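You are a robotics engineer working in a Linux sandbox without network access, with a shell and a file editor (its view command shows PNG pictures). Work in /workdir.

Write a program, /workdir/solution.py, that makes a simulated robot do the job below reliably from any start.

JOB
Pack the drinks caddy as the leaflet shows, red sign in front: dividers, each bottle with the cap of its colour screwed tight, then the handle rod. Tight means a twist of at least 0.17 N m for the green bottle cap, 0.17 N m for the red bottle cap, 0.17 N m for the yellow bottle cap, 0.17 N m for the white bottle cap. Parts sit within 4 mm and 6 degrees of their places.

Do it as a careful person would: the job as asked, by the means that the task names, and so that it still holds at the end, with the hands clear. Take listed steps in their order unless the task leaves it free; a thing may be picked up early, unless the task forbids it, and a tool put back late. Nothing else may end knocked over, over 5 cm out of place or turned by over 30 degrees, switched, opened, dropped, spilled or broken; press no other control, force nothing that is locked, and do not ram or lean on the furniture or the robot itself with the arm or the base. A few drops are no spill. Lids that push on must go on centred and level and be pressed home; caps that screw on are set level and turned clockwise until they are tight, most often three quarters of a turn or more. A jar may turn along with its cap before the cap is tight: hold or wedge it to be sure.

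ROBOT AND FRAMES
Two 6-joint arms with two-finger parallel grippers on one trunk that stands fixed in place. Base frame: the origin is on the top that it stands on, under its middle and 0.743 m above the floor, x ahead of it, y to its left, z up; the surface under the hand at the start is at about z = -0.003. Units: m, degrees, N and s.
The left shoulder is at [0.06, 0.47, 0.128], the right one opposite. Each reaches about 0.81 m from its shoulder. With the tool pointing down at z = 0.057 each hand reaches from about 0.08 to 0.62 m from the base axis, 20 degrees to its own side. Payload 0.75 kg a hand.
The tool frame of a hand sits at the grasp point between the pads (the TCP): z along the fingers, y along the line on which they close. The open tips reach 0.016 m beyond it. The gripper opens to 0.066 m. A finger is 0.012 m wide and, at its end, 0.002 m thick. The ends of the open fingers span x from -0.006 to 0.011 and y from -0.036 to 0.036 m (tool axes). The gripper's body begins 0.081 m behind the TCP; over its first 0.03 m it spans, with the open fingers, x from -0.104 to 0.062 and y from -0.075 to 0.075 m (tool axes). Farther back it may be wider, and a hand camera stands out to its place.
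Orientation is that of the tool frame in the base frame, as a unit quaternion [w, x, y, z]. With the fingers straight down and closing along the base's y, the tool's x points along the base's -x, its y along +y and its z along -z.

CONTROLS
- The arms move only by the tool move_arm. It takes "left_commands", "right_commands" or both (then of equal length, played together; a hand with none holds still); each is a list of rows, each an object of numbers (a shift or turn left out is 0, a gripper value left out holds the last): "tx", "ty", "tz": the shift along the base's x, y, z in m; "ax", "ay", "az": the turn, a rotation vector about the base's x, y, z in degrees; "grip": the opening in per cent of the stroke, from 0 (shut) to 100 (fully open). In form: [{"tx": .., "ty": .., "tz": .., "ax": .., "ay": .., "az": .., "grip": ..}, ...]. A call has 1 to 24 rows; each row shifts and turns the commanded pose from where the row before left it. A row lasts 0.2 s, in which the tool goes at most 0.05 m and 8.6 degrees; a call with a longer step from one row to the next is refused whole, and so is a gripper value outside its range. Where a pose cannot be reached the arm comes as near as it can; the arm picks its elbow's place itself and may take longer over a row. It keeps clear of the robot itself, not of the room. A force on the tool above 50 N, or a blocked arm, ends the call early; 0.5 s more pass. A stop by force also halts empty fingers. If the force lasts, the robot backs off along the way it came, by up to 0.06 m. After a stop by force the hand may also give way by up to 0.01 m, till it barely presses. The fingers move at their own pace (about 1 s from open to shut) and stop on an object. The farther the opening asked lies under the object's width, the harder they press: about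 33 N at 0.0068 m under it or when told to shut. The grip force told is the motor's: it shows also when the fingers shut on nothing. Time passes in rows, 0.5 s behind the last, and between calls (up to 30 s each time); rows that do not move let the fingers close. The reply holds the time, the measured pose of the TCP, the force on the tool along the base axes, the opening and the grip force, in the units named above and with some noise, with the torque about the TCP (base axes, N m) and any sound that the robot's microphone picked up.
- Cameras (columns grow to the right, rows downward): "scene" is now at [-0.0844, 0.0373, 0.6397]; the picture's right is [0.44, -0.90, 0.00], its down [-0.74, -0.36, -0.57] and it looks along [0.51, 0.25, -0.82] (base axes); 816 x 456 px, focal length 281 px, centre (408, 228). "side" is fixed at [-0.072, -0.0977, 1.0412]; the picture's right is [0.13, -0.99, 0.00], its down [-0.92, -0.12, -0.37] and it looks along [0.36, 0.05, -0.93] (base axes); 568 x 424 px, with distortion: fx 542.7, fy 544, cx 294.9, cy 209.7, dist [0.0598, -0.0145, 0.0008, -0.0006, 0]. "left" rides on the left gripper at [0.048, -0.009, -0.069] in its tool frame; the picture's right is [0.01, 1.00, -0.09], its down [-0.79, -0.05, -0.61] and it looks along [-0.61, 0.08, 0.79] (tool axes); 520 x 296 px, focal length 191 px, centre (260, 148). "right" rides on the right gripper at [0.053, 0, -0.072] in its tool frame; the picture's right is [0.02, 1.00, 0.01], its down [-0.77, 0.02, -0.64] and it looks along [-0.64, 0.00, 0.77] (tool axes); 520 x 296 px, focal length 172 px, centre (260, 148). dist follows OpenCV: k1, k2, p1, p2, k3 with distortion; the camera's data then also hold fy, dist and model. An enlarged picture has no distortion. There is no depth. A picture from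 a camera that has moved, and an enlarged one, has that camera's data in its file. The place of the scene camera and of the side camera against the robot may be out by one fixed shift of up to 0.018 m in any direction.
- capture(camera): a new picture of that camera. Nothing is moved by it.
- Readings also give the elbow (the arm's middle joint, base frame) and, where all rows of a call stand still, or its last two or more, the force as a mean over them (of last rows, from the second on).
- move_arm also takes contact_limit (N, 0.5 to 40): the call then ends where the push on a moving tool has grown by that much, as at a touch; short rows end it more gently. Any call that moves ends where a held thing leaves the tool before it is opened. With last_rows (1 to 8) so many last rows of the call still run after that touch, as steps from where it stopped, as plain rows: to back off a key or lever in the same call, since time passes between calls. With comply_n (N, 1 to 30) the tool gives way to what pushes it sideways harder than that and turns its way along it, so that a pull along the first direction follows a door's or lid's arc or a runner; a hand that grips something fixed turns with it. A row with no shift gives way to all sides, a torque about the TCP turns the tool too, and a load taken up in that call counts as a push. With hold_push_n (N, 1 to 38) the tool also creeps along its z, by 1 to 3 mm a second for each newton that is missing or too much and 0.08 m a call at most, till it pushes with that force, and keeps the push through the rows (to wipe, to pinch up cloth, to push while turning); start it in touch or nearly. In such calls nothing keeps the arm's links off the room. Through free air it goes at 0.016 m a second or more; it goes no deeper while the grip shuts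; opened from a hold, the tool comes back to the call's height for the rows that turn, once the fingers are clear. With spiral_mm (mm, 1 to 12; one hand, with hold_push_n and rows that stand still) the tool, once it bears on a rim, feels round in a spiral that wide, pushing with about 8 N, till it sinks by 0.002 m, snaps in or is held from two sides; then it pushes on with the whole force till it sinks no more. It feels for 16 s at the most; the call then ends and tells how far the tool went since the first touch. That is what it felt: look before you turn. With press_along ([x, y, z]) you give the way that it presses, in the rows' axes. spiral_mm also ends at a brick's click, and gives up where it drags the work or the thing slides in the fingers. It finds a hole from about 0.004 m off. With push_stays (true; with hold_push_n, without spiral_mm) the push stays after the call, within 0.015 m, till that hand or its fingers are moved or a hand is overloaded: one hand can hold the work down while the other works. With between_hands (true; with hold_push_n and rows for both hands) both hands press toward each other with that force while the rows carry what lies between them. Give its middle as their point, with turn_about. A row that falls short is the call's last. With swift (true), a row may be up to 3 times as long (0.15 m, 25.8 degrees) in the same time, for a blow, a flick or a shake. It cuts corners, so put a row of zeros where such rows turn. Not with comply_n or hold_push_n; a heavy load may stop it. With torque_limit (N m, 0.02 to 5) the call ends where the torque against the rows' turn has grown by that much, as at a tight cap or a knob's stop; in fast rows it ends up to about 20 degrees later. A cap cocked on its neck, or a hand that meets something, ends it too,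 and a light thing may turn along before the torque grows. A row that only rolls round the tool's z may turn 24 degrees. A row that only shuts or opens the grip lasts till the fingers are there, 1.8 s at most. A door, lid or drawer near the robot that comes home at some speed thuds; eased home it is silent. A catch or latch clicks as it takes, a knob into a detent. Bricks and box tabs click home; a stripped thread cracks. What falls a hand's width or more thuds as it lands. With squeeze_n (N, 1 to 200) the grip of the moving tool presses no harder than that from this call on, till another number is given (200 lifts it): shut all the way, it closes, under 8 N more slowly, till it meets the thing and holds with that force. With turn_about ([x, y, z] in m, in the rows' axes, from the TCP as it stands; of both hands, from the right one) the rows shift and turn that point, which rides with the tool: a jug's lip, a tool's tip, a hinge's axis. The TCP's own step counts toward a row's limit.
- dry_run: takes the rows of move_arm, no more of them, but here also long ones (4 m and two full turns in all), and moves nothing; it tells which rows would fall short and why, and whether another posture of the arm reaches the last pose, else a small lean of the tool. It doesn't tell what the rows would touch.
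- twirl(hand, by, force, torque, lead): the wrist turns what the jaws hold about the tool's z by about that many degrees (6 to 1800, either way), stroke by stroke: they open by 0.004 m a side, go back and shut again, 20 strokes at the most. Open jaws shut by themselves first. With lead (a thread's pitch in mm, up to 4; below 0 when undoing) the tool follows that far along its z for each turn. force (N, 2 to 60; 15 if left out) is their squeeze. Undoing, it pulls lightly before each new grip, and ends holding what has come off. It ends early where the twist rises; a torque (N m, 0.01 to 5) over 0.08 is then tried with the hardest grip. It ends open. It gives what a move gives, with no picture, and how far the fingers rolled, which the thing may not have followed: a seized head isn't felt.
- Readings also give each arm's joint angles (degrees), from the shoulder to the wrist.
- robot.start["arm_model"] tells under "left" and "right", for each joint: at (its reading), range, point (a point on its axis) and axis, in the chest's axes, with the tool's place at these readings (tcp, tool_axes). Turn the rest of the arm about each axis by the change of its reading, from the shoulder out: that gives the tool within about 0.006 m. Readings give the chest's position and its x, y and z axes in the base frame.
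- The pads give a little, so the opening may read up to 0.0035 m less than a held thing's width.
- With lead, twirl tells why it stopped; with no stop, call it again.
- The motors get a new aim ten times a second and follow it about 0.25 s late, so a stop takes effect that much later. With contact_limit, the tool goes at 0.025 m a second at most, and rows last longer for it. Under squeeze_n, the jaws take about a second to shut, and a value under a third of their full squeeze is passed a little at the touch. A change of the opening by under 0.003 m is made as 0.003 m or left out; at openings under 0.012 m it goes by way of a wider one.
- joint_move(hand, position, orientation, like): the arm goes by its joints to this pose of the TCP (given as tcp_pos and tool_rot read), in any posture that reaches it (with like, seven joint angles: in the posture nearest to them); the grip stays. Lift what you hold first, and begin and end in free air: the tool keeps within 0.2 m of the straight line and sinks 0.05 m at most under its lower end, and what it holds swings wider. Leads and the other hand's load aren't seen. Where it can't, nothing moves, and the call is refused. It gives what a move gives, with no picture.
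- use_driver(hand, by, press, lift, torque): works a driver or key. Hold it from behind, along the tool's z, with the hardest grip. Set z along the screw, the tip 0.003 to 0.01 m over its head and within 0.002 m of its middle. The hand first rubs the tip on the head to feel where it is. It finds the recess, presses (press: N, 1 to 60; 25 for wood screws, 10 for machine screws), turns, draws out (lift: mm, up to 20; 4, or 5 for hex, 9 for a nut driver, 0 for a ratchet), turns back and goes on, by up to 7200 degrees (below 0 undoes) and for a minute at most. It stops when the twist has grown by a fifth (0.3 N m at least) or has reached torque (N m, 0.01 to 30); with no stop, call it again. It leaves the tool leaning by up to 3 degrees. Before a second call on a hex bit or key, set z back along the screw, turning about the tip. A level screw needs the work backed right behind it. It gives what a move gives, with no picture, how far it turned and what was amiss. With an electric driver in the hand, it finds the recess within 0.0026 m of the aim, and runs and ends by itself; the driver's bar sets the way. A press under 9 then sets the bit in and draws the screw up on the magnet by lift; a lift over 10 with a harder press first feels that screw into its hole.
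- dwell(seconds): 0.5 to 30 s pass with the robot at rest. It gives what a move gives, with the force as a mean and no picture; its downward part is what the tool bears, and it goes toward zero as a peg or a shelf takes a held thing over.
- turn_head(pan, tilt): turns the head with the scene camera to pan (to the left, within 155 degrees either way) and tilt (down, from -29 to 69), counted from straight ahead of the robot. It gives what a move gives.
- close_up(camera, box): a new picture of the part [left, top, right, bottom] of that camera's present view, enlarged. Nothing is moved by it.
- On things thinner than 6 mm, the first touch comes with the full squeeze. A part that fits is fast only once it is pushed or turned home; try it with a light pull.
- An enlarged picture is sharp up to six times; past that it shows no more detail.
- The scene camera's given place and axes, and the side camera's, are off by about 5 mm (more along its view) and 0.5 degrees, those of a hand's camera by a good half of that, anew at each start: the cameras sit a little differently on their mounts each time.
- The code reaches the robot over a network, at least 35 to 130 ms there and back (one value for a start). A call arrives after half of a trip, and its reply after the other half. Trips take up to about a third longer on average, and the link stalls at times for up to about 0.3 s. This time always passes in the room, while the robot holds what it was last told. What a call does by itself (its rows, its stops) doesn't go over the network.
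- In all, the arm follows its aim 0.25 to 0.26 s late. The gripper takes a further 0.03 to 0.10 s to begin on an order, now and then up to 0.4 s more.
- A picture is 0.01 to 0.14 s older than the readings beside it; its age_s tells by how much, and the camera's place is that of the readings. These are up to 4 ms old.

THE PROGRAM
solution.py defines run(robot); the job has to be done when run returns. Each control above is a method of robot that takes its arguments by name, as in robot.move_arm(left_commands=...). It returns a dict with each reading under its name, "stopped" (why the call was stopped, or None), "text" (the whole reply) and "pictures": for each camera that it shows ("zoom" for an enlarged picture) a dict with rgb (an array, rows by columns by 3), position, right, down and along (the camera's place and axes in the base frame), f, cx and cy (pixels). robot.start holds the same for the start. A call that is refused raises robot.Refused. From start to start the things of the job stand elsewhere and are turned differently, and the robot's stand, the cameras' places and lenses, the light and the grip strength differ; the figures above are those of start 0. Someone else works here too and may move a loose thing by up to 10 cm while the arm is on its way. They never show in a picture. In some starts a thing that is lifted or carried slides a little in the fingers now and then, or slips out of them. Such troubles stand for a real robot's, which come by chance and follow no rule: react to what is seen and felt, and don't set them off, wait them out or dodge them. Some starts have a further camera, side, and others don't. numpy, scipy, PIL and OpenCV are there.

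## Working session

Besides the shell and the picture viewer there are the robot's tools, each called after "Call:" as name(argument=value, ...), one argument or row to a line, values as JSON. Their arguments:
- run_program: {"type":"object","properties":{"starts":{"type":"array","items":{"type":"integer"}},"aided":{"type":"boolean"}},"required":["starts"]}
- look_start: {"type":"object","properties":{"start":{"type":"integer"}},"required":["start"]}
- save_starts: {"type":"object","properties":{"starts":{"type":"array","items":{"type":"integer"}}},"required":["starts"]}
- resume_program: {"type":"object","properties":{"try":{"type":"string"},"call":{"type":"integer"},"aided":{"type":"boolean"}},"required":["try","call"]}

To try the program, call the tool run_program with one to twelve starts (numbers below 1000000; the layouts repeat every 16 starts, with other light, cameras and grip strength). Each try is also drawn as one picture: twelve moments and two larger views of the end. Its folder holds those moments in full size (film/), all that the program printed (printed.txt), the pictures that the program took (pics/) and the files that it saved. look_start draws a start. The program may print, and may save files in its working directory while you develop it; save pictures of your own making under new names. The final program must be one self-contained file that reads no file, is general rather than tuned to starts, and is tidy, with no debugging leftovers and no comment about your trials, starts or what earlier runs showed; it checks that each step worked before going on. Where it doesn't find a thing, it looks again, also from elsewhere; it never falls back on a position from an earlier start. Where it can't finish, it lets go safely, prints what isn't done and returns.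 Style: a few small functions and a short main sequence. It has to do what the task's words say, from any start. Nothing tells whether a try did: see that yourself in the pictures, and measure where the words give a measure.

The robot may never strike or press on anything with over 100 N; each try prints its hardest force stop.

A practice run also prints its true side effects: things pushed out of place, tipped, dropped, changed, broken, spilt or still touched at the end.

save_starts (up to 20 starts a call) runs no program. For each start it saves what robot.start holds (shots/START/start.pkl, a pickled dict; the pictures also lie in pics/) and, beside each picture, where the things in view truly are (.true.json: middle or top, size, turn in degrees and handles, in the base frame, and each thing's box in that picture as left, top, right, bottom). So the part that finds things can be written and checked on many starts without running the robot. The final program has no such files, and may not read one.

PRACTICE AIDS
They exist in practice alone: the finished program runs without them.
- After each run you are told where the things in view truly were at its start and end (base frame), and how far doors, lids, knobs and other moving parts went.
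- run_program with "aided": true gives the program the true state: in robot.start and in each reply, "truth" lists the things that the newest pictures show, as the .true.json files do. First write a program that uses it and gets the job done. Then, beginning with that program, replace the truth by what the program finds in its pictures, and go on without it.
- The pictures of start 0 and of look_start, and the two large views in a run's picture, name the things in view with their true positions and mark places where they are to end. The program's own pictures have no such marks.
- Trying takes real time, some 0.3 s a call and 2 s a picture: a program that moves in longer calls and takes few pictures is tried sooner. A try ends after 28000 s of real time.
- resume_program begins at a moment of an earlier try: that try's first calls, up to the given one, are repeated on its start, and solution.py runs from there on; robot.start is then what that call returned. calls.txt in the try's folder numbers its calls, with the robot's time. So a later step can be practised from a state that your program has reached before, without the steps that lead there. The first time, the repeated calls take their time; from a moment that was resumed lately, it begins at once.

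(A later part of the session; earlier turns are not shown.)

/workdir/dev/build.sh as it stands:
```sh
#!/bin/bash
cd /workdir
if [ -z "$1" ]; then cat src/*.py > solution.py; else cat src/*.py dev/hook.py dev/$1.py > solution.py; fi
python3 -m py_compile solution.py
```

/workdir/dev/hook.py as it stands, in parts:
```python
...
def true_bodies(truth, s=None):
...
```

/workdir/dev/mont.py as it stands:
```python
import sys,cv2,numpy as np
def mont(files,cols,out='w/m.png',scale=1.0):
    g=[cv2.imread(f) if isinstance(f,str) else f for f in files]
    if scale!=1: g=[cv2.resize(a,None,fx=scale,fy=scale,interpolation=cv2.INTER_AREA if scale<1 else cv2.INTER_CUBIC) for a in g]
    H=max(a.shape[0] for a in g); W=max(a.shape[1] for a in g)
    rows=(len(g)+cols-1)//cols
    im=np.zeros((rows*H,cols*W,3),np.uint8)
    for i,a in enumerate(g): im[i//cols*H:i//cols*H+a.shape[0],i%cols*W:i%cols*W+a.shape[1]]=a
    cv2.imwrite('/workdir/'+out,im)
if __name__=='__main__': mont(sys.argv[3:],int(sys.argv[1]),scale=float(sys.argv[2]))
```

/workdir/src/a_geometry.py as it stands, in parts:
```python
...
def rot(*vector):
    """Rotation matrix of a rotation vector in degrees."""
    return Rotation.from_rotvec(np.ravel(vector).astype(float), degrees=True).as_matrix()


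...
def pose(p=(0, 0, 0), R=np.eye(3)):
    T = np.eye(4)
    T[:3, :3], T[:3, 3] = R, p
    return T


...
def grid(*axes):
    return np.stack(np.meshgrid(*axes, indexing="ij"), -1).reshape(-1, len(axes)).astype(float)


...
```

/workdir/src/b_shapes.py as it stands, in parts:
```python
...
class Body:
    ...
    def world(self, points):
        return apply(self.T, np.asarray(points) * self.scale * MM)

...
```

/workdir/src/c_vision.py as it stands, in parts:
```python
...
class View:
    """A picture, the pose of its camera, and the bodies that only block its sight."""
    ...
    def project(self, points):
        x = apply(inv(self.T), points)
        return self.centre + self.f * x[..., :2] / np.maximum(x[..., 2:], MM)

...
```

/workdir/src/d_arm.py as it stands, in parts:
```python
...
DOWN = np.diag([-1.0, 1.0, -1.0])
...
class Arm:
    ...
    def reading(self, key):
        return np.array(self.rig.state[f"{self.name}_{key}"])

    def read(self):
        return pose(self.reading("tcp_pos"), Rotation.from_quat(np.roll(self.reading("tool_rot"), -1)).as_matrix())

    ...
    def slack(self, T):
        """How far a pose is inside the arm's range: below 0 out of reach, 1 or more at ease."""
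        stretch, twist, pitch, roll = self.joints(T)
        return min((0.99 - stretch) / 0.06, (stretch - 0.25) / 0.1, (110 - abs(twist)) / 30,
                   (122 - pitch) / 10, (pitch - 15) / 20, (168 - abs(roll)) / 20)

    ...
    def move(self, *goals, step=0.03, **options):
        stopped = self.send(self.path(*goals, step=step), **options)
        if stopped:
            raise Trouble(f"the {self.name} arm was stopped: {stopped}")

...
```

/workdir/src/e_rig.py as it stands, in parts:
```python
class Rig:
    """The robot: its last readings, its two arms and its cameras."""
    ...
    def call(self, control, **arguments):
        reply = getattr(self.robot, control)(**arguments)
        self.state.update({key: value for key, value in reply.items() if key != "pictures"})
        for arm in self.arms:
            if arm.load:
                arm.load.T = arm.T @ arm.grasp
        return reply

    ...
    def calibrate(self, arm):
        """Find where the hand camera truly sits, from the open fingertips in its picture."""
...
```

Call:
run_program(
  starts=[16,17,18,19,20,21,22,23],
  aided=true,
)

```text
start 16: the program ran to its end; ended at 6 s after 6 calls; force stops 0; side effects: none; picture: runs/009_start16/film.png
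truly, at the start (base frame, m): drinks caddy middle [0.231, -0.067, 0.096], turned -118.0 degrees; long pale divider middle [0.345, 0.263, 0.04], turned -127.0 degrees; short dark divider middle [0.341, 0.192, 0.04], turned 177.0 degrees; cane juice bottle middle [0.503, -0.119, 0.065], turned 55.0 degrees; rose drink bottle middle [0.494, -0.048, 0.065], turned -9.0 degrees; turmeric drink bottle middle [0.416, -0.023, 0.065], turned -97.0 degrees; coconut milk bottle middle [0.413, -0.117, 0.065], turned 61.0 degrees; handle rod middle [0.349, 0.334, 0.025], turned 177.0 degrees; green bottle cap middle [0.314, 0.108, 0.016], turned 149.0 degrees; red bottle cap middle [0.423, 0.136, 0.016], turned 68.0 degrees; yellow bottle cap middle [0.364, 0.12, 0.016], turned -163.0 degrees; white bottle cap middle [0.254, 0.117, 0.016], turned 6.0 degrees; divider board middle [0.343, 0.228, 0.01], turned -3.0 degrees; bottle tray middle [0.454, -0.08, 0.004], turned -99.0 degrees; packed snack box middle [0.689, 0.19, 0.228], turned -88.0 degrees; packed snack box middle [0.699, 0.188, 0.171], turned -90.0 degrees
truly, at the end (base frame, m): drinks caddy middle [0.231, -0.067, 0.096], turned -118.0 degrees; long pale divider middle [0.345, 0.263, 0.04], turned -127.0 degrees; short dark divider middle [0.341, 0.192, 0.04], turned 177.0 degrees; cane juice bottle middle [0.503, -0.119, 0.065], turned 55.0 degrees; rose drink bottle middle [0.494, -0.048, 0.065], turned -9.0 degrees; turmeric drink bottle middle [0.416, -0.023, 0.065], turned -97.0 degrees; coconut milk bottle middle [0.413, -0.117, 0.065], turned 61.0 degrees; handle rod middle [0.349, 0.334, 0.025], turned 177.0 degrees; green bottle cap middle [0.314, 0.108, 0.016], turned 149.0 degrees; red bottle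 cap middle [0.423, 0.136, 0.016], turned 68.0 degrees; yellow bottle cap middle [0.364, 0.12, 0.016], turned -163.0 degrees; white bottle cap middle [0.254, 0.117, 0.016], turned 6.0 degrees; divider board middle [0.343, 0.228, 0.01], turned -3.0 degrees; red checked towel middle [0.082, -0.682, 0.019], its own corners [[0.181, -0.636, 0.007], [0.108, -0.709, -0.002], [-0.016, -0.765, -0.002], [0.119, -0.631, 0.016]], 20% lying open
time 5549.142040014267 5555.735094308853 2

start 17: the program ran to its end; ended at 6 s after 6 calls; force stops 0; side effects: none; picture: runs/009_start17/film.png
truly, at the start (base frame, m): drinks caddy middle [0.206, -0.065, 0.099], turned -76.0 degrees; long pale divider middle [0.256, 0.25, 0.041], turned -47.0 degrees; short dark divider middle [0.27, 0.174, 0.041], turned -178.0 degrees; cane juice bottle middle [0.45, -0.132, 0.066], turned -124.0 degrees; rose drink bottle middle [0.432, -0.022, 0.066], turned 8.0 degrees; turmeric drink bottle middle [0.366, -0.117, 0.066], turned 117.0 degrees; coconut milk bottle middle [0.364, -0.042, 0.066], turned -84.0 degrees; handle rod middle [0.263, 0.323, 0.025], turned -178.0 degrees; green bottle cap middle [0.308, 0.107, 0.015], turned 113.0 degrees; red bottle cap middle [0.252, 0.109, 0.015], turned -36.0 degrees; yellow bottle cap middle [0.192, 0.106, 0.015], turned 157.0 degrees; white bottle cap middle [0.374, 0.1, 0.015], turned -162.0 degrees; bottle tray middle [0.406, -0.09, 0.002], turned -82.0 degrees; divider board middle [0.268, 0.211, 0.009], turned 2.0 degrees; packed snack box middle [0.616, 0.211, 0.23], turned -96.0 degrees; packed snack box middle [0.627, 0.208, 0.17], turned -98.0 degrees
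truly, at the end (base frame, m): drinks caddy middle [0.206, -0.065, 0.099], turned -76.0 degrees; long pale divider middle [0.256, 0.25, 0.041], turned -47.0 degrees; short dark divider middle [0.27, 0.174, 0.041], turned -178.0 degrees; cane juice bottle middle [0.45, -0.132, 0.066], turned -124.0 degrees; rose drink bottle middle [0.432, -0.022, 0.066], turned 8.0 degrees; turmeric drink bottle middle [0.366, -0.117, 0.066], turned 117.0 degrees; coconut milk bottle middle [0.364, -0.042, 0.066], turned -84.0 degrees; handle rod middle [0.263, 0.323, 0.025], turned -178.0 degrees; green bottle cap middle [0.308, 0.107, 0.015], turned 113.0 degrees; red bottle cap middle [0.252, 0.109, 0.015], turned -36.0 degrees; yellow bottle cap middle [0.192, 0.106, 0.015], turned 157.0 degrees; white bottle cap middle [0.374, 0.1, 0.015], turned -162.0 degrees; divider board middle [0.268, 0.211, 0.009], turned 2.0 degrees; bottle tray middle [0.406, -0.09, 0.002], turned -82.0 degrees; packed snack box middle [0.617, 0.423, 0.17], turned -86.0 degrees; packed snack box middle [0.616, 0.211, 0.23], turned -96.0 degrees
time 5520.581448554993 5527.567289352417 2

start 18: the program ran to its end; ended at 6 s after 6 calls; force stops 0; side effects: none; picture: runs/009_start18/film.png
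truly, at the start (base frame, m): drinks caddy middle [0.189, -0.062, 0.089], turned -85.0 degrees; long pale divider middle [0.262, 0.282, 0.034], turned 177.0 degrees; short dark divider middle [0.264, 0.192, 0.034], turned 74.0 degrees; cane juice bottle middle [0.369, -0.019, 0.058], turned -98.0 degrees; rose drink bottle middle [0.411, -0.107, 0.058], turned -123.0 degrees; turmeric drink bottle middle [0.43, -0.035, 0.058], turned 15.0 degrees; coconut milk bottle middle [0.351, -0.1, 0.058], turned -97.0 degrees; handle rod middle [0.268, 0.336, 0.018], turned 175.0 degrees; green bottle cap middle [0.336, 0.138, 0.01], turned 173.0 degrees; red bottle cap middle [0.164, 0.118, 0.01], turned -10.0 degrees; yellow bottle cap middle [0.221, 0.127, 0.01], turned 142.0 degrees; white bottle cap middle [0.275, 0.122, 0.01], turned -66.0 degrees; divider board middle [0.258, 0.23, 0.004], turned -5.0 degrees; packed snack box middle [0.594, 0.236, 0.213], turned -81.0 degrees; bottle tray middle [0.396, -0.064, -0.003], turned -97.0 degrees; packed snack box middle [0.604, 0.236, 0.162], turned -83.0 degrees
truly, at the end (base frame, m): drinks caddy middle [0.189, -0.062, 0.089], turned -85.0 degrees; long pale divider middle [0.262, 0.282, 0.034], turned 177.0 degrees; short dark divider middle [0.264, 0.192, 0.034], turned 74.0 degrees; cane juice bottle middle [0.369, -0.019, 0.058], turned -98.0 degrees; rose drink bottle middle [0.411, -0.107, 0.058], turned -123.0 degrees; turmeric drink bottle middle [0.43, -0.035, 0.058], turned 15.0 degrees; coconut milk bottle middle [0.351, -0.1, 0.058], turned -97.0 degrees; handle rod middle [0.268, 0.336, 0.018], turned 175.0 degrees; green bottle cap middle [0.336, 0.138, 0.01], turned 173.0 degrees; red bottle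 cap middle [0.164, 0.118, 0.01], turned -10.0 degrees; yellow bottle cap middle [0.221, 0.127, 0.01], turned 142.0 degrees; white bottle cap middle [0.275, 0.122, 0.01], turned -66.0 degrees; divider board middle [0.258, 0.23, 0.004], turned -5.0 degrees; packed snack box middle [0.594, 0.236, 0.213], turned -81.0 degrees; packed snack box middle [0.604, 0.452, 0.193], turned -85.0 degrees; red checked towel middle [0.09, -0.693, 0.013], its own corners [[0.183, -0.637, 0.001], [0.119, -0.717, -0.009], [0.0, -0.785, -0.009], [0.121, -0.639, 0.01]], 20% lying open
time 5521.095448970795 5527.952346086502 2

start 19: the program ran to its end; ended at 7 s after 6 calls; force stops 0; side effects: none; picture: runs/009_start19/film.png
truly, at the start (base frame, m): drinks caddy middle [0.187, -0.064, 0.101], turned -112.0 degrees; long pale divider middle [0.318, 0.244, 0.043], turned -146.0 degrees; short dark divider middle [0.311, 0.169, 0.043], turned 75.0 degrees; cane juice bottle middle [0.458, -0.074, 0.068], turned -7.0 degrees; rose drink bottle middle [0.342, -0.13, 0.068], turned 112.0 degrees; turmeric drink bottle middle [0.363, -0.047, 0.068], turned -143.0 degrees; coconut milk bottle middle [0.428, -0.15, 0.068], turned 130.0 degrees; handle rod middle [0.31, 0.316, 0.027], turned 175.0 degrees; green bottle cap middle [0.391, 0.135, 0.017], turned -135.0 degrees; red bottle cap middle [0.207, 0.113, 0.017], turned 113.0 degrees; yellow bottle cap middle [0.267, 0.074, 0.017], turned 172.0 degrees; white bottle cap middle [0.321, 0.09, 0.017], turned 0.0 degrees; divider board middle [0.301, 0.204, 0.011], turned -5.0 degrees; bottle tray middle [0.403, -0.091, 0.004], turned -99.0 degrees; packed snack box middle [0.643, 0.174, 0.22], turned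 -92.0 degrees; packed snack box middle [0.654, 0.171, 0.168], turned -95.0 degrees
truly, at the end (base frame, m): drinks caddy middle [0.187, -0.064, 0.101], turned -112.0 degrees; long pale divider middle [0.318, 0.244, 0.043], turned -146.0 degrees; short dark divider middle [0.311, 0.169, 0.043], turned 75.0 degrees; cane juice bottle middle [0.458, -0.074, 0.068], turned -7.0 degrees; rose drink bottle middle [0.342, -0.13, 0.068], turned 112.0 degrees; turmeric drink bottle middle [0.363, -0.047, 0.068], turned -143.0 degrees; coconut milk bottle middle [0.428, -0.15, 0.068], turned 130.0 degrees; handle rod middle [0.31, 0.316, 0.027], turned 175.0 degrees; green bottle cap middle [0.391, 0.135, 0.017], turned -135.0 degrees; red bottle cap middle [0.207, 0.113, 0.017], turned 113.0 degrees; yellow bottle cap middle [0.267, 0.074, 0.017], turned 172.0 degrees; white bottle cap middle [0.321, 0.09, 0.017], turned 0.0 degrees; divider board middle [0.301, 0.204, 0.011], turned -5.0 degrees; bottle tray middle [0.403, -0.091, 0.004], turned -99.0 degrees
time 5521.163170337677 5528.3929607868195 2

start 20: the program ran to its end; ended at 6 s after 6 calls; force stops 0; side effects: none; picture: runs/009_start20/film.png
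truly, at the start (base frame, m): drinks caddy middle [0.233, -0.001, 0.087], turned -91.0 degrees; long pale divider middle [0.252, 0.296, 0.036], turned -174.0 degrees; short dark divider middle [0.258, 0.23, 0.036], turned 99.0 degrees; cane juice bottle middle [0.393, -0.082, 0.058], turned 5.0 degrees; rose drink bottle middle [0.454, -0.054, 0.058], turned 38.0 degrees; turmeric drink bottle middle [0.484, 0.011, 0.058], turned -94.0 degrees; coconut milk bottle middle [0.389, 0.022, 0.058], turned -129.0 degrees; handle rod middle [0.221, 0.353, 0.019], turned -6.0 degrees; green bottle cap middle [0.201, 0.137, 0.013], turned -11.0 degrees; red bottle cap middle [0.33, 0.201, 0.013], turned -7.0 degrees; yellow bottle cap middle [0.29, 0.168, 0.013], turned -68.0 degrees; white bottle cap middle [0.248, 0.151, 0.013], turned 42.0 degrees; divider board middle [0.255, 0.263, 0.008], turned 6.0 degrees; packed snack box middle [0.616, 0.276, 0.228], turned -68.0 degrees; bottle tray middle [0.425, -0.018, 0.002], turned -85.0 degrees; packed snack box middle [0.627, 0.278, 0.17], turned -71.0 degrees
truly, at the end (base frame, m): drinks caddy middle [0.233, -0.001, 0.087], turned -91.0 degrees; long pale divider middle [0.252, 0.296, 0.036], turned -174.0 degrees; short dark divider middle [0.258, 0.23, 0.036], turned 99.0 degrees; cane juice bottle middle [0.393, -0.082, 0.058], turned 5.0 degrees; rose drink bottle middle [0.454, -0.054, 0.058], turned 38.0 degrees; turmeric drink bottle middle [0.484, 0.011, 0.058], turned -94.0 degrees; coconut milk bottle middle [0.389, 0.022, 0.058], turned -129.0 degrees; handle rod middle [0.221, 0.353, 0.019], turned -6.0 degrees; green bottle cap middle [0.201, 0.137, 0.013], turned -11.0 degrees; red bottle cap middle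 [0.33, 0.201, 0.013], turned -7.0 degrees; yellow bottle cap middle [0.29, 0.168, 0.013], turned -68.0 degrees; white bottle cap middle [0.248, 0.151, 0.013], turned 42.0 degrees; divider board middle [0.255, 0.263, 0.008], turned 6.0 degrees; red checked towel middle [0.167, -0.678, 0.018], its own corners [[0.256, -0.615, 0.006], [0.197, -0.699, -0.004], [0.084, -0.775, -0.004], [0.194, -0.621, 0.015]], 20% lying open; packed snack box middle [0.591, 0.484, 0.17], turned -86.0 degrees; packed snack box middle [0.616, 0.276, 0.228], turned -68.0 degrees
time 5520.509344339371 5527.656890869141 2

start 21: the program ran to its end; ended at 6 s after 6 calls; force stops 0; side effects: none; picture: runs/009_start21/film.png
truly, at the start (base frame, m): drinks caddy middle [0.208, -0.042, 0.082], turned -23.0 degrees; long pale divider middle [0.24, 0.285, 0.032], turned -172.0 degrees; short dark divider middle [0.255, 0.202, 0.032], turned 141.0 degrees; cane juice bottle middle [0.362, 0.011, 0.054], turned -91.0 degrees; rose drink bottle middle [0.373, -0.065, 0.054], turned -62.0 degrees; turmeric drink bottle middle [0.438, -0.001, 0.054], turned -149.0 degrees; coconut milk bottle middle [0.455, -0.089, 0.054], turned -1.0 degrees; handle rod middle [0.257, 0.332, 0.018], turned 179.0 degrees; green bottle cap middle [0.226, 0.156, 0.01], turned 124.0 degrees; red bottle cap middle [0.322, 0.122, 0.01], turned 93.0 degrees; yellow bottle cap middle [0.173, 0.135, 0.01], turned -76.0 degrees; white bottle cap middle [0.277, 0.117, 0.01], turned 100.0 degrees; bottle tray middle [0.403, -0.032, -0.001], turned -91.0 degrees; divider board middle [0.256, 0.235, 0.004], turned -1.0 degrees; packed snack box middle [0.591, 0.257, 0.219], turned -85.0 degrees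; packed snack box middle [0.601, 0.255, 0.165], turned -88.0 degrees
truly, at the end (base frame, m): drinks caddy middle [0.208, -0.042, 0.082], turned -23.0 degrees; long pale divider middle [0.24, 0.285, 0.032], turned -172.0 degrees; short dark divider middle [0.255, 0.202, 0.032], turned 141.0 degrees; cane juice bottle middle [0.362, 0.011, 0.054], turned -91.0 degrees; rose drink bottle middle [0.373, -0.065, 0.054], turned -62.0 degrees; turmeric drink bottle middle [0.438, -0.001, 0.054], turned -149.0 degrees; coconut milk bottle middle [0.455, -0.089, 0.054], turned -1.0 degrees; handle rod middle [0.257, 0.332, 0.018], turned 179.0 degrees; green bottle cap middle [0.226, 0.156, 0.01], turned 124.0 degrees; red bottle cap middle [0.322, 0.122, 0.01], turned 93.0 degrees; yellow bottle cap middle [0.173, 0.135, 0.01], turned -76.0 degrees; white bottle cap middle [0.277, 0.117, 0.01], turned 100.0 degrees; divider board middle [0.256, 0.235, 0.004], turned -1.0 degrees; packed snack box middle [0.591, 0.257, 0.219], turned -85.0 degrees; packed snack box middle [0.585, 0.469, 0.165], turned -84.0 degrees; packed snack box middle [0.601, 0.255, 0.165], turned -88.0 degrees
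time 5544.9820194244385 5551.456582307816 2

start 22: the program ran to its end; ended at 6 s after 6 calls; force stops 0; side effects: none; picture: runs/009_start22/film.png
truly, at the start (base frame, m): drinks caddy middle [0.229, -0.027, 0.093], turned 142.0 degrees; long pale divider middle [0.324, 0.283, 0.038], turned 40.0 degrees; short dark divider middle [0.31, 0.208, 0.038], turned 179.0 degrees; cane juice bottle middle [0.417, -0.087, 0.062], turned 93.0 degrees; rose drink bottle middle [0.487, 0.006, 0.062], turned -83.0 degrees; turmeric drink bottle middle [0.429, -0.008, 0.062], turned 89.0 degrees; coconut milk bottle middle [0.484, -0.078, 0.062], turned -154.0 degrees; handle rod middle [0.311, 0.351, 0.022], turned 179.0 degrees; green bottle cap middle [0.216, 0.149, 0.013], turned -88.0 degrees; red bottle cap middle [0.27, 0.148, 0.013], turned 130.0 degrees; yellow bottle cap middle [0.394, 0.112, 0.013], turned 39.0 degrees; white bottle cap middle [0.341, 0.147, 0.013], turned -55.0 degrees; divider board middle [0.31, 0.244, 0.007], turned -1.0 degrees; bottle tray middle [0.455, -0.045, 0.001], turned -87.0 degrees; packed snack box middle [0.639, 0.24, 0.218], turned -87.0 degrees; packed snack box middle [0.649, 0.238, 0.166], turned -90.0 degrees
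truly, at the end (base frame, m): drinks caddy middle [0.229, -0.027, 0.093], turned 142.0 degrees; long pale divider middle [0.324, 0.283, 0.038], turned 40.0 degrees; short dark divider middle [0.31, 0.208, 0.038], turned 179.0 degrees; cane juice bottle middle [0.417, -0.087, 0.062], turned 93.0 degrees; rose drink bottle middle [0.487, 0.006, 0.062], turned -83.0 degrees; turmeric drink bottle middle [0.429, -0.008, 0.062], turned 89.0 degrees; coconut milk bottle middle [0.484, -0.078, 0.062], turned -154.0 degrees; handle rod middle [0.311, 0.351, 0.022], turned 179.0 degrees; green bottle cap middle [0.216, 0.149, 0.013], turned -88.0 degrees; red bottle cap middle [0.27, 0.148, 0.013], turned 130.0 degrees; yellow bottle cap middle [0.394, 0.112, 0.013], turned 39.0 degrees; white bottle cap middle [0.341, 0.147, 0.013], turned -55.0 degrees; divider board middle [0.31, 0.244, 0.007], turned -1.0 degrees; red checked towel middle [0.169, -0.699, 0.016], its own corners [[0.261, -0.639, 0.004], [0.199, -0.721, -0.005], [0.083, -0.794, -0.005], [0.198, -0.643, 0.013]], 20% lying open
time 5549.431023597717 5555.760702371597 2

start 23: the program ran to its end; ended at 6 s after 6 calls; force stops 0; side effects: none; picture: runs/009_start23/film.png
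truly, at the start (base frame, m): drinks caddy middle [0.163, -0.04, 0.092], turned -57.0 degrees; long pale divider middle [0.249, 0.29, 0.04], turned -180.0 degrees; short dark divider middle [0.25, 0.224, 0.04], turned -180.0 degrees; cane juice bottle middle [0.417, -0.046, 0.064], turned -55.0 degrees; rose drink bottle middle [0.394, -0.103, 0.064], turned -8.0 degrees; turmeric drink bottle middle [0.332, -0.007, 0.064], turned -74.0 degrees; coconut milk bottle middle [0.317, -0.087, 0.064], turned 61.0 degrees; handle rod middle [0.249, 0.357, 0.026], turned -180.0 degrees; green bottle cap middle [0.348, 0.153, 0.018], turned 126.0 degrees; red bottle cap middle [0.297, 0.149, 0.018], turned -78.0 degrees; yellow bottle cap middle [0.146, 0.153, 0.018], turned -176.0 degrees; white bottle cap middle [0.221, 0.17, 0.018], turned -70.0 degrees; bottle tray middle [0.366, -0.061, 0.007], turned -96.0 degrees; packed snack box middle [0.571, 0.265, 0.229], turned -76.0 degrees; divider board middle [0.25, 0.257, 0.012], turned 0.0 degrees; packed snack box middle [0.581, 0.265, 0.173], turned -79.0 degrees
truly, at the end (base frame, m): drinks caddy middle [0.163, -0.04, 0.092], turned -57.0 degrees; long pale divider middle [0.249, 0.29, 0.04], turned -180.0 degrees; short dark divider middle [0.25, 0.224, 0.04], turned -180.0 degrees; cane juice bottle middle [0.417, -0.046, 0.064], turned -55.0 degrees; rose drink bottle middle [0.394, -0.103, 0.064], turned -8.0 degrees; turmeric drink bottle middle [0.332, -0.007, 0.064], turned -74.0 degrees; coconut milk bottle middle [0.317, -0.087, 0.064], turned 61.0 degrees; handle rod middle [0.249, 0.357, 0.026], turned -180.0 degrees; green bottle cap middle [0.348, 0.153, 0.018], turned 126.0 degrees; red bottle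 cap middle [0.297, 0.149, 0.018], turned -78.0 degrees; yellow bottle cap middle [0.146, 0.153, 0.018], turned -176.0 degrees; white bottle cap middle [0.221, 0.17, 0.018], turned -70.0 degrees; divider board middle [0.25, 0.257, 0.012], turned 0.0 degrees; packed snack box middle [0.571, 0.265, 0.229], turned -76.0 degrees; packed snack box middle [0.572, 0.473, 0.173], turned -84.0 degrees; packed snack box middle [0.581, 0.265, 0.173], turned -79.0 degrees
time 5548.701982975006 5554.995717287064 2
```

```bash
cd /workdir; tail -n1 runs/0*_start{16,17,18,19,20,21,22,23}/printed.txt
```

```text
==> runs/009_start16/printed.txt <==
time 5549.142040014267 5555.735094308853 2

==> runs/009_start17/printed.txt <==
time 5520.581448554993 5527.567289352417 2

==> runs/009_start18/printed.txt <==
time 5521.095448970795 5527.952346086502 2

==> runs/009_start19/printed.txt <==
time 5521.163170337677 5528.3929607868195 2

==> runs/009_start20/printed.txt <==
time 5520.509344339371 5527.656890869141 2

==> runs/009_start21/printed.txt <==
time 5544.9820194244385 5551.456582307816 2

==> runs/009_start22/printed.txt <==
time 5549.431023597717 5555.760702371597 2

==> runs/009_start23/printed.txt <==
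time 5548.701982975006 5554.995717287064 2
```

```bash
cd /workdir && cat > dev/e4.py <<'E'
def run(robot):
    rig=Rig(robot); L,R=rig.arms
    L.move(pose((0.2,0.36,0.27),DOWN)); R.move(pose((0.2,-0.36,0.27),DOWN))
    rig.call('turn_head',pan=8,tilt=56)
    out={}
    r=rig.call('capture',camera='scene'); out['whole']=r['pictures']['scene']; out['truth']=r['truth']; H=View(out['whole']).T
    def zoom(points):
        whole=View(out['whole']); uv = np.clip(whole.project(points), 0, whole.size)
        half = np.clip(max(np.ptp(uv, axis=0) / whole.size) / 2, 1 / 12, 1 / 2) * whole.size
        middle = np.clip((uv.min(0) + uv.max(0)) / 2, half, whole.size - half)
        box = [int(v) for v in (*(middle - half), *(middle + half))]
        return rig.call("close_up", camera='scene', box=box)["pictures"]["zoom"]
    out['zone']=zoom(np.array([(0.06,-0.2,0),(0.06,0.42,0),(0.54,-0.22,0.13),(0.52,0.42,0.05)]))
    c=true_bodies(out['truth'])['caddy']
    out['caddy']=zoom(c.world(grid((-85,85),(-72,72),(-10,205))))
    pickle.dump(out,open('survey.pkl','wb'))
    print([rig.calibrate(a) for a in rig.arms])
    looks=[]
    def look(a,p,yaw,tilt=0):
        T=pose(p,rot(0,0,yaw)@rot(0,-tilt,0)@DOWN)
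        if a.slack(T)<0: print('skip',p); return
        a.move(T); r=rig.call('capture',camera=a.name)
        looks.append(dict(arm=a.name,read=a.read(),mount=a.mount,joints=a.reading('joint angles'),pic=r['pictures'][a.name]))
    for args in [((0.16,0.3,0.15),0),((0.16,0.2,0.15),0),((0.2,0.2,0.14),20),((0.3,0.36,0.14),-90),((0.42,0.3,0.14),-120),((0.4,0.2,0.14),-120),((0.3,0.2,0.14),-90),((0.2,0.2,0.14),-90),((0.2,0.14,0.14),-90),
                 ((0.2,0.14,0.24),-90),((0.2,0.06,0.25),-90),((0.15,0.06,0.25),-45),((0.12,0.15,0.2),-60),((0.2,0.15,0.2),-90,20),((0.3,0.15,0.2),-120,20),((0.3,0.1,0.2),-60)]: look(L,*args)
    L.move(pose((0.2,0.36,0.27),DOWN))
    for args in [((0.2,-0.3,0.15),60),((0.2,-0.22,0.15),90),((0.3,-0.26,0.15),60),((0.4,-0.26,0.17),90),((0.4,-0.26,0.25),90),((0.3,-0.15,0.25),60),((0.2,-0.15,0.25),90),((0.2,-0.06,0.25),90),((0.15,-0.06,0.25),45),
                 ((0.3,-0.1,0.25),45,30),((0.42,-0.1,0.2),45,30),((0.35,-0.2,0.2),120,20),((0.25,-0.22,0.15),100,30),((0.12,-0.2,0.2),60)]: look(R,*args)
    pickle.dump(dict(looks=looks,truth=out['truth'],model=robot.start['arm_model'],chest=robot.start['chest position']),open('looks.pkl','wb'))
E
dev/build.sh e4
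```

```text
(no output)
```

Call:
run_program(
  starts=[24,25,26,27,28,29,30,31],
  aided=true,
)

```text
start 24: the program ran to its end; ended at 70 s after 69 calls; force stops 0; side effects: none; picture: runs/010_start24/film.png
truly, at the start (base frame, m): drinks caddy middle [0.196, -0.048, 0.092], turned -76.0 degrees; long pale divider middle [0.292, 0.277, 0.04], turned 0.0 degrees; short dark divider middle [0.293, 0.211, 0.04], turned -31.0 degrees; cane juice bottle middle [0.395, -0.1, 0.063], turned 86.0 degrees; rose drink bottle middle [0.489, -0.092, 0.063], turned 28.0 degrees; turmeric drink bottle middle [0.488, -0.018, 0.063], turned 91.0 degrees; coconut milk bottle middle [0.391, -0.035, 0.063], turned -94.0 degrees; handle rod middle [0.291, 0.344, 0.025], turned 1.0 degrees; green bottle cap middle [0.316, 0.152, 0.017], turned 86.0 degrees; red bottle cap middle [0.274, 0.127, 0.017], turned 117.0 degrees; yellow bottle cap middle [0.362, 0.155, 0.017], turned 17.0 degrees; white bottle cap middle [0.219, 0.154, 0.017], turned 134.0 degrees; divider board middle [0.292, 0.244, 0.011], turned 1.0 degrees; bottle tray middle [0.431, -0.062, 0.006], turned -88.0 degrees; packed snack box middle [0.65, 0.257, 0.224], turned -85.0 degrees; leaflet middle [0.643, -0.135, 0.131], turned -87.0 degrees
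truly, at the end (base frame, m): drinks caddy middle [0.196, -0.048, 0.092], turned -76.0 degrees; long pale divider middle [0.292, 0.277, 0.04], turned 0.0 degrees; short dark divider middle [0.293, 0.211, 0.04], turned -31.0 degrees; cane juice bottle middle [0.395, -0.1, 0.063], turned 86.0 degrees; rose drink bottle middle [0.489, -0.092, 0.063], turned 28.0 degrees; turmeric drink bottle middle [0.488, -0.018, 0.063], turned 91.0 degrees; coconut milk bottle middle [0.391, -0.035, 0.063], turned -94.0 degrees; handle rod middle [0.291, 0.344, 0.025], turned 1.0 degrees; green bottle cap middle [0.316, 0.152, 0.017], turned 86.0 degrees; red bottle cap middle [0.274, 0.127, 0.017], turned 117.0 degrees; yellow bottle cap middle [0.362, 0.155, 0.017], turned 17.0 degrees; white bottle cap middle [0.219, 0.154, 0.017], turned 134.0 degrees; divider board middle [0.292, 0.244, 0.011], turned 1.0 degrees; bottle tray middle [0.431, -0.062, 0.006], turned -88.0 degrees
[np.float64(0.8657484169607141), np.float64(0.8259926248159345)]

start 25: the program ran to its end; ended at 77 s after 69 calls; force stops 0; side effects: none; picture: runs/010_start25/film.png
truly, at the start (base frame, m): drinks caddy middle [0.261, -0.075, 0.089], turned -69.0 degrees; long pale divider middle [0.268, 0.274, 0.034], turned -172.0 degrees; short dark divider middle [0.287, 0.207, 0.034], turned 57.0 degrees; cane juice bottle middle [0.402, -0.073, 0.058], turned 122.0 degrees; rose drink bottle middle [0.456, 0.002, 0.058], turned 123.0 degrees; turmeric drink bottle middle [0.475, -0.058, 0.058], turned 17.0 degrees; coconut milk bottle middle [0.373, 0.007, 0.058], turned -154.0 degrees; handle rod middle [0.258, 0.343, 0.019], turned -172.0 degrees; green bottle cap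 middle [0.363, 0.131, 0.01], turned 151.0 degrees; red bottle cap middle [0.216, 0.107, 0.01], turned -2.0 degrees; yellow bottle cap middle [0.315, 0.129, 0.01], turned -70.0 degrees; white bottle cap middle [0.261, 0.132, 0.01], turned 160.0 degrees; bottle tray middle [0.419, -0.032, -0.002], turned -75.0 degrees; divider board middle [0.273, 0.239, 0.004], turned 8.0 degrees; packed snack box middle [0.614, 0.278, 0.216], turned -97.0 degrees; packed snack box middle [0.624, 0.274, 0.163], turned -99.0 degrees
truly, at the end (base frame, m): drinks caddy middle [0.261, -0.075, 0.089], turned -69.0 degrees; long pale divider middle [0.268, 0.274, 0.034], turned -172.0 degrees; short dark divider middle [0.287, 0.207, 0.034], turned 57.0 degrees; cane juice bottle middle [0.402, -0.073, 0.058], turned 122.0 degrees; rose drink bottle middle [0.456, 0.002, 0.058], turned 123.0 degrees; turmeric drink bottle middle [0.475, -0.058, 0.058], turned 17.0 degrees; coconut milk bottle middle [0.373, 0.007, 0.058], turned -154.0 degrees; handle rod middle [0.258, 0.343, 0.019], turned -172.0 degrees; green bottle cap middle [0.363, 0.131, 0.01], turned 151.0 degrees; red bottle cap middle [0.216, 0.107, 0.01], turned -2.0 degrees; yellow bottle cap middle [0.315, 0.129, 0.01], turned -70.0 degrees; white bottle cap middle [0.261, 0.132, 0.01], turned 160.0 degrees; divider board middle [0.273, 0.239, 0.004], turned 8.0 degrees; bottle tray middle [0.419, -0.032, -0.002], turned -75.0 degrees; packed snack box middle [0.557, 0.36, 0.051], turned -121.0 degrees; packed snack box middle [0.614, 0.278, 0.216], turned -97.0 degrees
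[np.float64(0.8249688835968708), np.float64(0.9329005374665585)]

start 26: the program ran to its end; ended at 73 s after 69 calls; force stops 0; side effects: none; picture: runs/010_start26/film.png
truly, at the start (base frame, m): drinks caddy middle [0.203, -0.025, 0.086], turned -71.0 degrees; long pale divider middle [0.282, 0.245, 0.035], turned 179.0 degrees; short dark divider middle [0.277, 0.198, 0.035], turned -142.0 degrees; cane juice bottle middle [0.447, -0.032, 0.058], turned -78.0 degrees; rose drink bottle middle [0.376, -0.027, 0.058], turned 79.0 degrees; turmeric drink bottle middle [0.465, -0.104, 0.058], turned -163.0 degrees; coconut milk bottle middle [0.379, -0.104, 0.058], turned 104.0 degrees; handle rod middle [0.264, 0.323, 0.021], turned 180.0 degrees; green bottle cap middle [0.192, 0.109, 0.013], turned -88.0 degrees; red bottle cap middle [0.348, 0.147, 0.013], turned 40.0 degrees; yellow bottle cap middle [0.296, 0.153, 0.013], turned -81.0 degrees; white bottle cap middle [0.257, 0.11, 0.013], turned -53.0 degrees; divider board middle [0.264, 0.226, 0.007], turned 0.0 degrees; bottle tray middle [0.429, -0.074, 0.003], turned -85.0 degrees; packed snack box middle [0.618, 0.268, 0.22], turned -86.0 degrees; packed snack box middle [0.629, 0.266, 0.168], turned -88.0 degrees
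truly, at the end (base frame, m): drinks caddy middle [0.264, -0.069, 0.086], turned -70.0 degrees; long pale divider middle [0.282, 0.245, 0.035], turned 179.0 degrees; short dark divider middle [0.277, 0.198, 0.035], turned -142.0 degrees; cane juice bottle middle [0.447, -0.032, 0.058], turned -78.0 degrees; rose drink bottle middle [0.376, -0.027, 0.058], turned 79.0 degrees; turmeric drink bottle middle [0.465, -0.104, 0.058], turned -163.0 degrees; coconut milk bottle middle [0.379, -0.104, 0.058], turned 104.0 degrees; handle rod middle [0.264, 0.323, 0.021], turned 180.0 degrees; green bottle cap middle [0.192, 0.109, 0.013], turned -88.0 degrees; red bottle cap middle [0.348, 0.147, 0.013], turned 40.0 degrees; yellow bottle cap middle [0.296, 0.153, 0.013], turned -81.0 degrees; white bottle cap middle [0.257, 0.11, 0.013], turned -53.0 degrees; divider board middle [0.264, 0.226, 0.007], turned 0.0 degrees; bottle tray middle [0.429, -0.074, 0.003], turned -85.0 degrees; packed snack box middle [0.618, 0.268, 0.22], turned -86.0 degrees; packed snack box middle [0.608, 0.463, 0.168], turned -83.0 degrees
[np.float64(0.8104638470502026), np.float64(0.8834125108098545)]

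start 27: the program crashed; ended at 6 s after 5 calls; force stops 0; side effects: none; picture: runs/010_start27/film.png
truly, at the start (base frame, m): drinks caddy middle [0.199, -0.02, 0.095], turned -109.0 degrees; long pale divider middle [0.298, 0.272, 0.041], turned -169.0 degrees; short dark divider middle [0.297, 0.227, 0.041], turned 158.0 degrees; cane juice bottle middle [0.366, 0.001, 0.065], turned -3.0 degrees; rose drink bottle middle [0.369, -0.081, 0.065], turned -175.0 degrees; turmeric drink bottle middle [0.455, -0.053, 0.065], turned -11.0 degrees; coconut milk bottle middle [0.458, 0.03, 0.065], turned 133.0 degrees; handle rod middle [0.281, 0.364, 0.026], turned -173.0 degrees; green bottle cap middle [0.269, 0.177, 0.018], turned -125.0 degrees; red bottle cap middle [0.243, 0.131, 0.018], turned -35.0 degrees; yellow bottle cap middle [0.342, 0.143, 0.018], turned -44.0 degrees; white bottle cap middle [0.369, 0.182, 0.018], turned 98.0 degrees; divider board middle [0.293, 0.261, 0.012], turned 7.0 degrees; bottle tray middle [0.425, -0.021, 0.006], turned -87.0 degrees; packed snack box middle [0.611, 0.271, 0.233], turned -82.0 degrees; packed snack box middle [0.623, 0.27, 0.174], turned -84.0 degrees
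truly, at the end (base frame, m): 
Traceback (most recent call last):
  File "solution.py", line 570, in run
    c=true_bodies(out['truth'])['caddy']
      ~~~~~~~~~~~^^^^^^^^^^^^^^
  File "solution.py", line 551, in true_bodies
    s = s or T['drinks caddy']['size'][2] / 0.1953
             ~^^^^^^^^^^^^^^^^
KeyError: 'drinks caddy'

start 28: the program ran to its end; ended at 73 s after 69 calls; force stops 0; side effects: none; picture: runs/010_start28/film.png
truly, at the start (base frame, m): drinks caddy middle [0.174, -0.051, 0.09], turned -132.0 degrees; long pale divider middle [0.232, 0.264, 0.038], turned -167.0 degrees; short dark divider middle [0.247, 0.2, 0.038], turned 51.0 degrees; cane juice bottle middle [0.44, -0.003, 0.061], turned -45.0 degrees; rose drink bottle middle [0.368, -0.081, 0.061], turned -61.0 degrees; turmeric drink bottle middle [0.431, -0.079, 0.061], turned 33.0 degrees; coconut milk bottle middle [0.373, -0.015, 0.061], turned -85.0 degrees; handle rod middle [0.217, 0.329, 0.024], turned -167.0 degrees; green bottle cap middle [0.25, 0.127, 0.015], turned -106.0 degrees; red bottle cap middle [0.285, 0.156, 0.015], turned -163.0 degrees; yellow bottle cap middle [0.346, 0.161, 0.015], turned 50.0 degrees; white bottle cap middle [0.186, 0.133, 0.015], turned -76.0 degrees; packed snack box middle [0.557, 0.25, 0.225], turned -80.0 degrees; bottle tray middle [0.403, -0.053, 0.005], turned -82.0 degrees; packed snack box middle [0.566, 0.25, 0.171], turned -83.0 degrees; divider board middle [0.24, 0.232, 0.01], turned 13.0 degrees
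truly, at the end (base frame, m): drinks caddy middle [0.174, -0.051, 0.09], turned -132.0 degrees; long pale divider middle [0.232, 0.264, 0.038], turned -167.0 degrees; short dark divider middle [0.247, 0.2, 0.038], turned 51.0 degrees; cane juice bottle middle [0.44, -0.003, 0.061], turned -45.0 degrees; rose drink bottle middle [0.368, -0.081, 0.061], turned -61.0 degrees; turmeric drink bottle middle [0.431, -0.079, 0.061], turned 33.0 degrees; coconut milk bottle middle [0.373, -0.015, 0.061], turned -85.0 degrees; handle rod middle [0.217, 0.329, 0.024], turned -167.0 degrees; green bottle cap middle [0.25, 0.127, 0.015], turned -106.0 degrees; red bottle cap middle [0.285, 0.156, 0.015], turned -163.0 degrees; yellow bottle cap middle [0.346, 0.161, 0.015], turned 50.0 degrees; white bottle cap middle [0.186, 0.133, 0.015], turned -76.0 degrees; divider board middle [0.24, 0.232, 0.01], turned 13.0 degrees; packed snack box middle [0.557, 0.25, 0.225], turned -80.0 degrees; packed snack box middle [0.547, 0.471, 0.171], turned -78.0 degrees; bottle tray middle [0.403, -0.053, 0.005], turned -82.0 degrees
[np.float64(0.8305563104871582), np.float64(0.7756134498214159)]

start 29: the program ran to its end; ended at 75 s after 69 calls; force stops 0; side effects: none; picture: runs/010_start29/film.png
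truly, at the start (base frame, m): drinks caddy middle [0.257, -0.048, 0.091], turned 98.0 degrees; long pale divider middle [0.278, 0.249, 0.039], turned 148.0 degrees; short dark divider middle [0.274, 0.182, 0.039], turned 177.0 degrees; cane juice bottle middle [0.39, -0.106, 0.062], turned -160.0 degrees; rose drink bottle middle [0.472, -0.112, 0.062], turned -135.0 degrees; turmeric drink bottle middle [0.488, -0.043, 0.062], turned -39.0 degrees; coconut milk bottle middle [0.422, -0.034, 0.062], turned 1.0 degrees; handle rod middle [0.281, 0.316, 0.024], turned 177.0 degrees; green bottle cap middle [0.303, 0.128, 0.016], turned -159.0 degrees; red bottle cap middle [0.249, 0.128, 0.016], turned -8.0 degrees; yellow bottle cap middle [0.347, 0.099, 0.016], turned -142.0 degrees; white bottle cap middle [0.2, 0.104, 0.016], turned -126.0 degrees; divider board middle [0.276, 0.216, 0.01], turned -3.0 degrees; bottle tray middle [0.438, -0.069, 0.005], turned -108.0 degrees; packed snack box middle [0.635, 0.213, 0.226], turned -83.0 degrees; packed snack box middle [0.645, 0.212, 0.171], turned -86.0 degrees
truly, at the end (base frame, m): drinks caddy middle [0.257, -0.048, 0.091], turned 98.0 degrees; long pale divider middle [0.278, 0.249, 0.039], turned 148.0 degrees; short dark divider middle [0.274, 0.182, 0.039], turned 177.0 degrees; cane juice bottle middle [0.39, -0.106, 0.062], turned -160.0 degrees; rose drink bottle middle [0.472, -0.112, 0.062], turned -135.0 degrees; turmeric drink bottle middle [0.488, -0.043, 0.062], turned -39.0 degrees; coconut milk bottle middle [0.422, -0.034, 0.062], turned 1.0 degrees; handle rod middle [0.281, 0.316, 0.024], turned 177.0 degrees; green bottle cap middle [0.303, 0.128, 0.016], turned -159.0 degrees; red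 bottle cap middle [0.249, 0.128, 0.016], turned -8.0 degrees; yellow bottle cap middle [0.347, 0.099, 0.016], turned -142.0 degrees; white bottle cap middle [0.2, 0.104, 0.016], turned -126.0 degrees; divider board middle [0.276, 0.216, 0.01], turned -3.0 degrees; bottle tray middle [0.438, -0.069, 0.005], turned -108.0 degrees
[np.float64(0.8170565023382562), np.float64(0.9370572158213956)]

start 30: the program ran to its end; ended at 78 s after 69 calls; force stops 0; side effects: none; picture: runs/010_start30/film.png
truly, at the start (base frame, m): drinks caddy middle [0.184, -0.022, 0.094], turned -99.0 degrees; long pale divider middle [0.285, 0.261, 0.038], turned 179.0 degrees; short dark divider middle [0.29, 0.203, 0.038], turned 179.0 degrees; cane juice bottle middle [0.414, -0.181, 0.063], turned 159.0 degrees; rose drink bottle middle [0.341, -0.073, 0.063], turned 83.0 degrees; turmeric drink bottle middle [0.425, -0.095, 0.063], turned -85.0 degrees; coconut milk bottle middle [0.341, -0.164, 0.063], turned -106.0 degrees; handle rod middle [0.286, 0.332, 0.023], turned 179.0 degrees; green bottle cap middle [0.206, 0.117, 0.014], turned -13.0 degrees; red bottle cap middle [0.377, 0.108, 0.014], turned -76.0 degrees; yellow bottle cap middle [0.269, 0.105, 0.014], turned -133.0 degrees; white bottle cap middle [0.314, 0.14, 0.014], turned -108.0 degrees; bottle tray middle [0.381, -0.118, 0.001], turned -96.0 degrees; packed snack box middle [0.613, 0.192, 0.223], turned -93.0 degrees; divider board middle [0.285, 0.225, 0.008], turned -1.0 degrees; packed snack box middle [0.623, 0.189, 0.168], turned -95.0 degrees
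truly, at the end (base frame, m): drinks caddy middle [0.184, -0.022, 0.094], turned -99.0 degrees; long pale divider middle [0.285, 0.261, 0.038], turned 179.0 degrees; short dark divider middle [0.29, 0.203, 0.038], turned 179.0 degrees; cane juice bottle middle [0.414, -0.181, 0.063], turned 159.0 degrees; rose drink bottle middle [0.341, -0.073, 0.063], turned 83.0 degrees; turmeric drink bottle middle [0.425, -0.095, 0.063], turned -85.0 degrees; coconut milk bottle middle [0.341, -0.164, 0.063], turned -106.0 degrees; handle rod middle [0.286, 0.332, 0.023], turned 179.0 degrees; green bottle cap middle [0.206, 0.117, 0.014], turned -13.0 degrees; red bottle cap middle [0.377, 0.108, 0.014], turned -76.0 degrees; yellow bottle cap middle [0.269, 0.105, 0.014], turned -133.0 degrees; white bottle cap middle [0.314, 0.14, 0.014], turned -108.0 degrees; divider board middle [0.285, 0.225, 0.008], turned -1.0 degrees; bottle tray middle [0.381, -0.118, 0.001], turned -96.0 degrees; packed snack box middle [0.613, 0.192, 0.223], turned -93.0 degrees
[np.float64(0.8036463828816294), np.float64(0.9012736780116424)]

start 31: the program ran to its end; ended at 76 s after 69 calls; force stops 0; side effects: none; picture: runs/010_start31/film.png
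truly, at the start (base frame, m): drinks caddy middle [0.151, -0.071, 0.091], turned 95.0 degrees; long pale divider middle [0.293, 0.222, 0.035], turned 169.0 degrees; short dark divider middle [0.285, 0.14, 0.035], turned 118.0 degrees; cane juice bottle middle [0.449, -0.073, 0.059], turned 107.0 degrees; rose drink bottle middle [0.345, -0.142, 0.059], turned -42.0 degrees; turmeric drink bottle middle [0.361, -0.063, 0.059], turned 105.0 degrees; coconut milk bottle middle [0.43, -0.147, 0.059], turned 29.0 degrees; handle rod middle [0.306, 0.293, 0.019], turned -11.0 degrees; green bottle cap middle [0.158, 0.115, 0.01], turned 124.0 degrees; red bottle cap middle [0.285, 0.05, 0.01], turned -55.0 degrees; yellow bottle cap middle [0.247, 0.081, 0.01], turned -22.0 degrees; white bottle cap middle [0.34, 0.075, 0.01], turned 97.0 degrees; leaflet middle [0.59, -0.222, 0.127], turned -95.0 degrees; divider board middle [0.286, 0.186, 0.004], turned -11.0 degrees; packed snack box middle [0.639, 0.139, 0.222], turned -92.0 degrees; bottle tray middle [0.386, -0.114, -0.003], turned -100.0 degrees
truly, at the end (base frame, m): drinks caddy middle [0.151, -0.071, 0.091], turned 95.0 degrees; long pale divider middle [0.293, 0.222, 0.035], turned 169.0 degrees; short dark divider middle [0.285, 0.14, 0.035], turned 118.0 degrees; cane juice bottle middle [0.449, -0.073, 0.059], turned 107.0 degrees; rose drink bottle middle [0.345, -0.142, 0.059], turned -42.0 degrees; turmeric drink bottle middle [0.361, -0.063, 0.059], turned 105.0 degrees; coconut milk bottle middle [0.43, -0.147, 0.059], turned 29.0 degrees; handle rod middle [0.306, 0.293, 0.019], turned -11.0 degrees; green bottle cap middle [0.158, 0.115, 0.01], turned 124.0 degrees; red bottle cap middle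 [0.285, 0.05, 0.01], turned -55.0 degrees; yellow bottle cap middle [0.247, 0.081, 0.01], turned -22.0 degrees; white bottle cap middle [0.34, 0.075, 0.01], turned 97.0 degrees; divider board middle [0.286, 0.186, 0.004], turned -11.0 degrees; bottle tray middle [0.386, -0.114, -0.003], turned -100.0 degrees
[np.float64(0.9244309225131296), np.float64(0.9282700422631215)]
```

```bash
cd /workdir; ls runs/010_start27/pics; cat runs/010_start27/calls.txt; python3 dev/mont.py 2 0.9 runs/010_start27/pics/00[045]_[sz][co]*.png runs/010_start26/pics/00[45]_*.png runs/010_start31/pics/005_zoom.png
```

```text
000_left.json
000_left.png
000_right.json
000_right.png
000_scene.json
000_scene.png
000_side.json
000_side.png
005_scene.json
005_scene.png
006_zoom.json
006_zoom.png
1 2.2 s move_arm
2 4.6 s move_arm
3 5.7 s turn_head
4 5.8 s capture
5 5.9 s close_up[ WARN:0@0.069] global loadsave.cpp:275 findDecoder imread_('runs/010_start31/pics/005_zoom.png'): can't open/read file: check file path/integrity
Traceback (most recent call last):
  File "/workdir/dev/mont.py", line 10, in <module>
    if __name__=='__main__': mont(sys.argv[3:],int(sys.argv[1]),scale=float(sys.argv[2]))
                             ~~~~^^^^^^^^^^^^^^^^^^^^^^^^^^^^^^^^^^^^^^^^^^^^^^^^^^^^^^^^
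  File "/workdir/dev/mont.py", line 4, in mont
    if scale!=1: g=[cv2.resize(a,None,fx=scale,fy=scale,interpolation=cv2.INTER_AREA if scale<1 else cv2.INTER_CUBIC) for a in g]
                    ~~~~~~~~~~^^^^^^^^^^^^^^^^^^^^^^^^^^^^^^^^^^^^^^^^^^^^^^^^^^^^^^^^^^^^^^^^^^^^^^^^^^^^^^^^^^^^^^^
cv2.error: OpenCV(4.12.0) /io/opencv/modules/imgproc/src/resize.cpp:4208: error: (-215:Assertion failed) !ssize.empty() in function 'resize'
```

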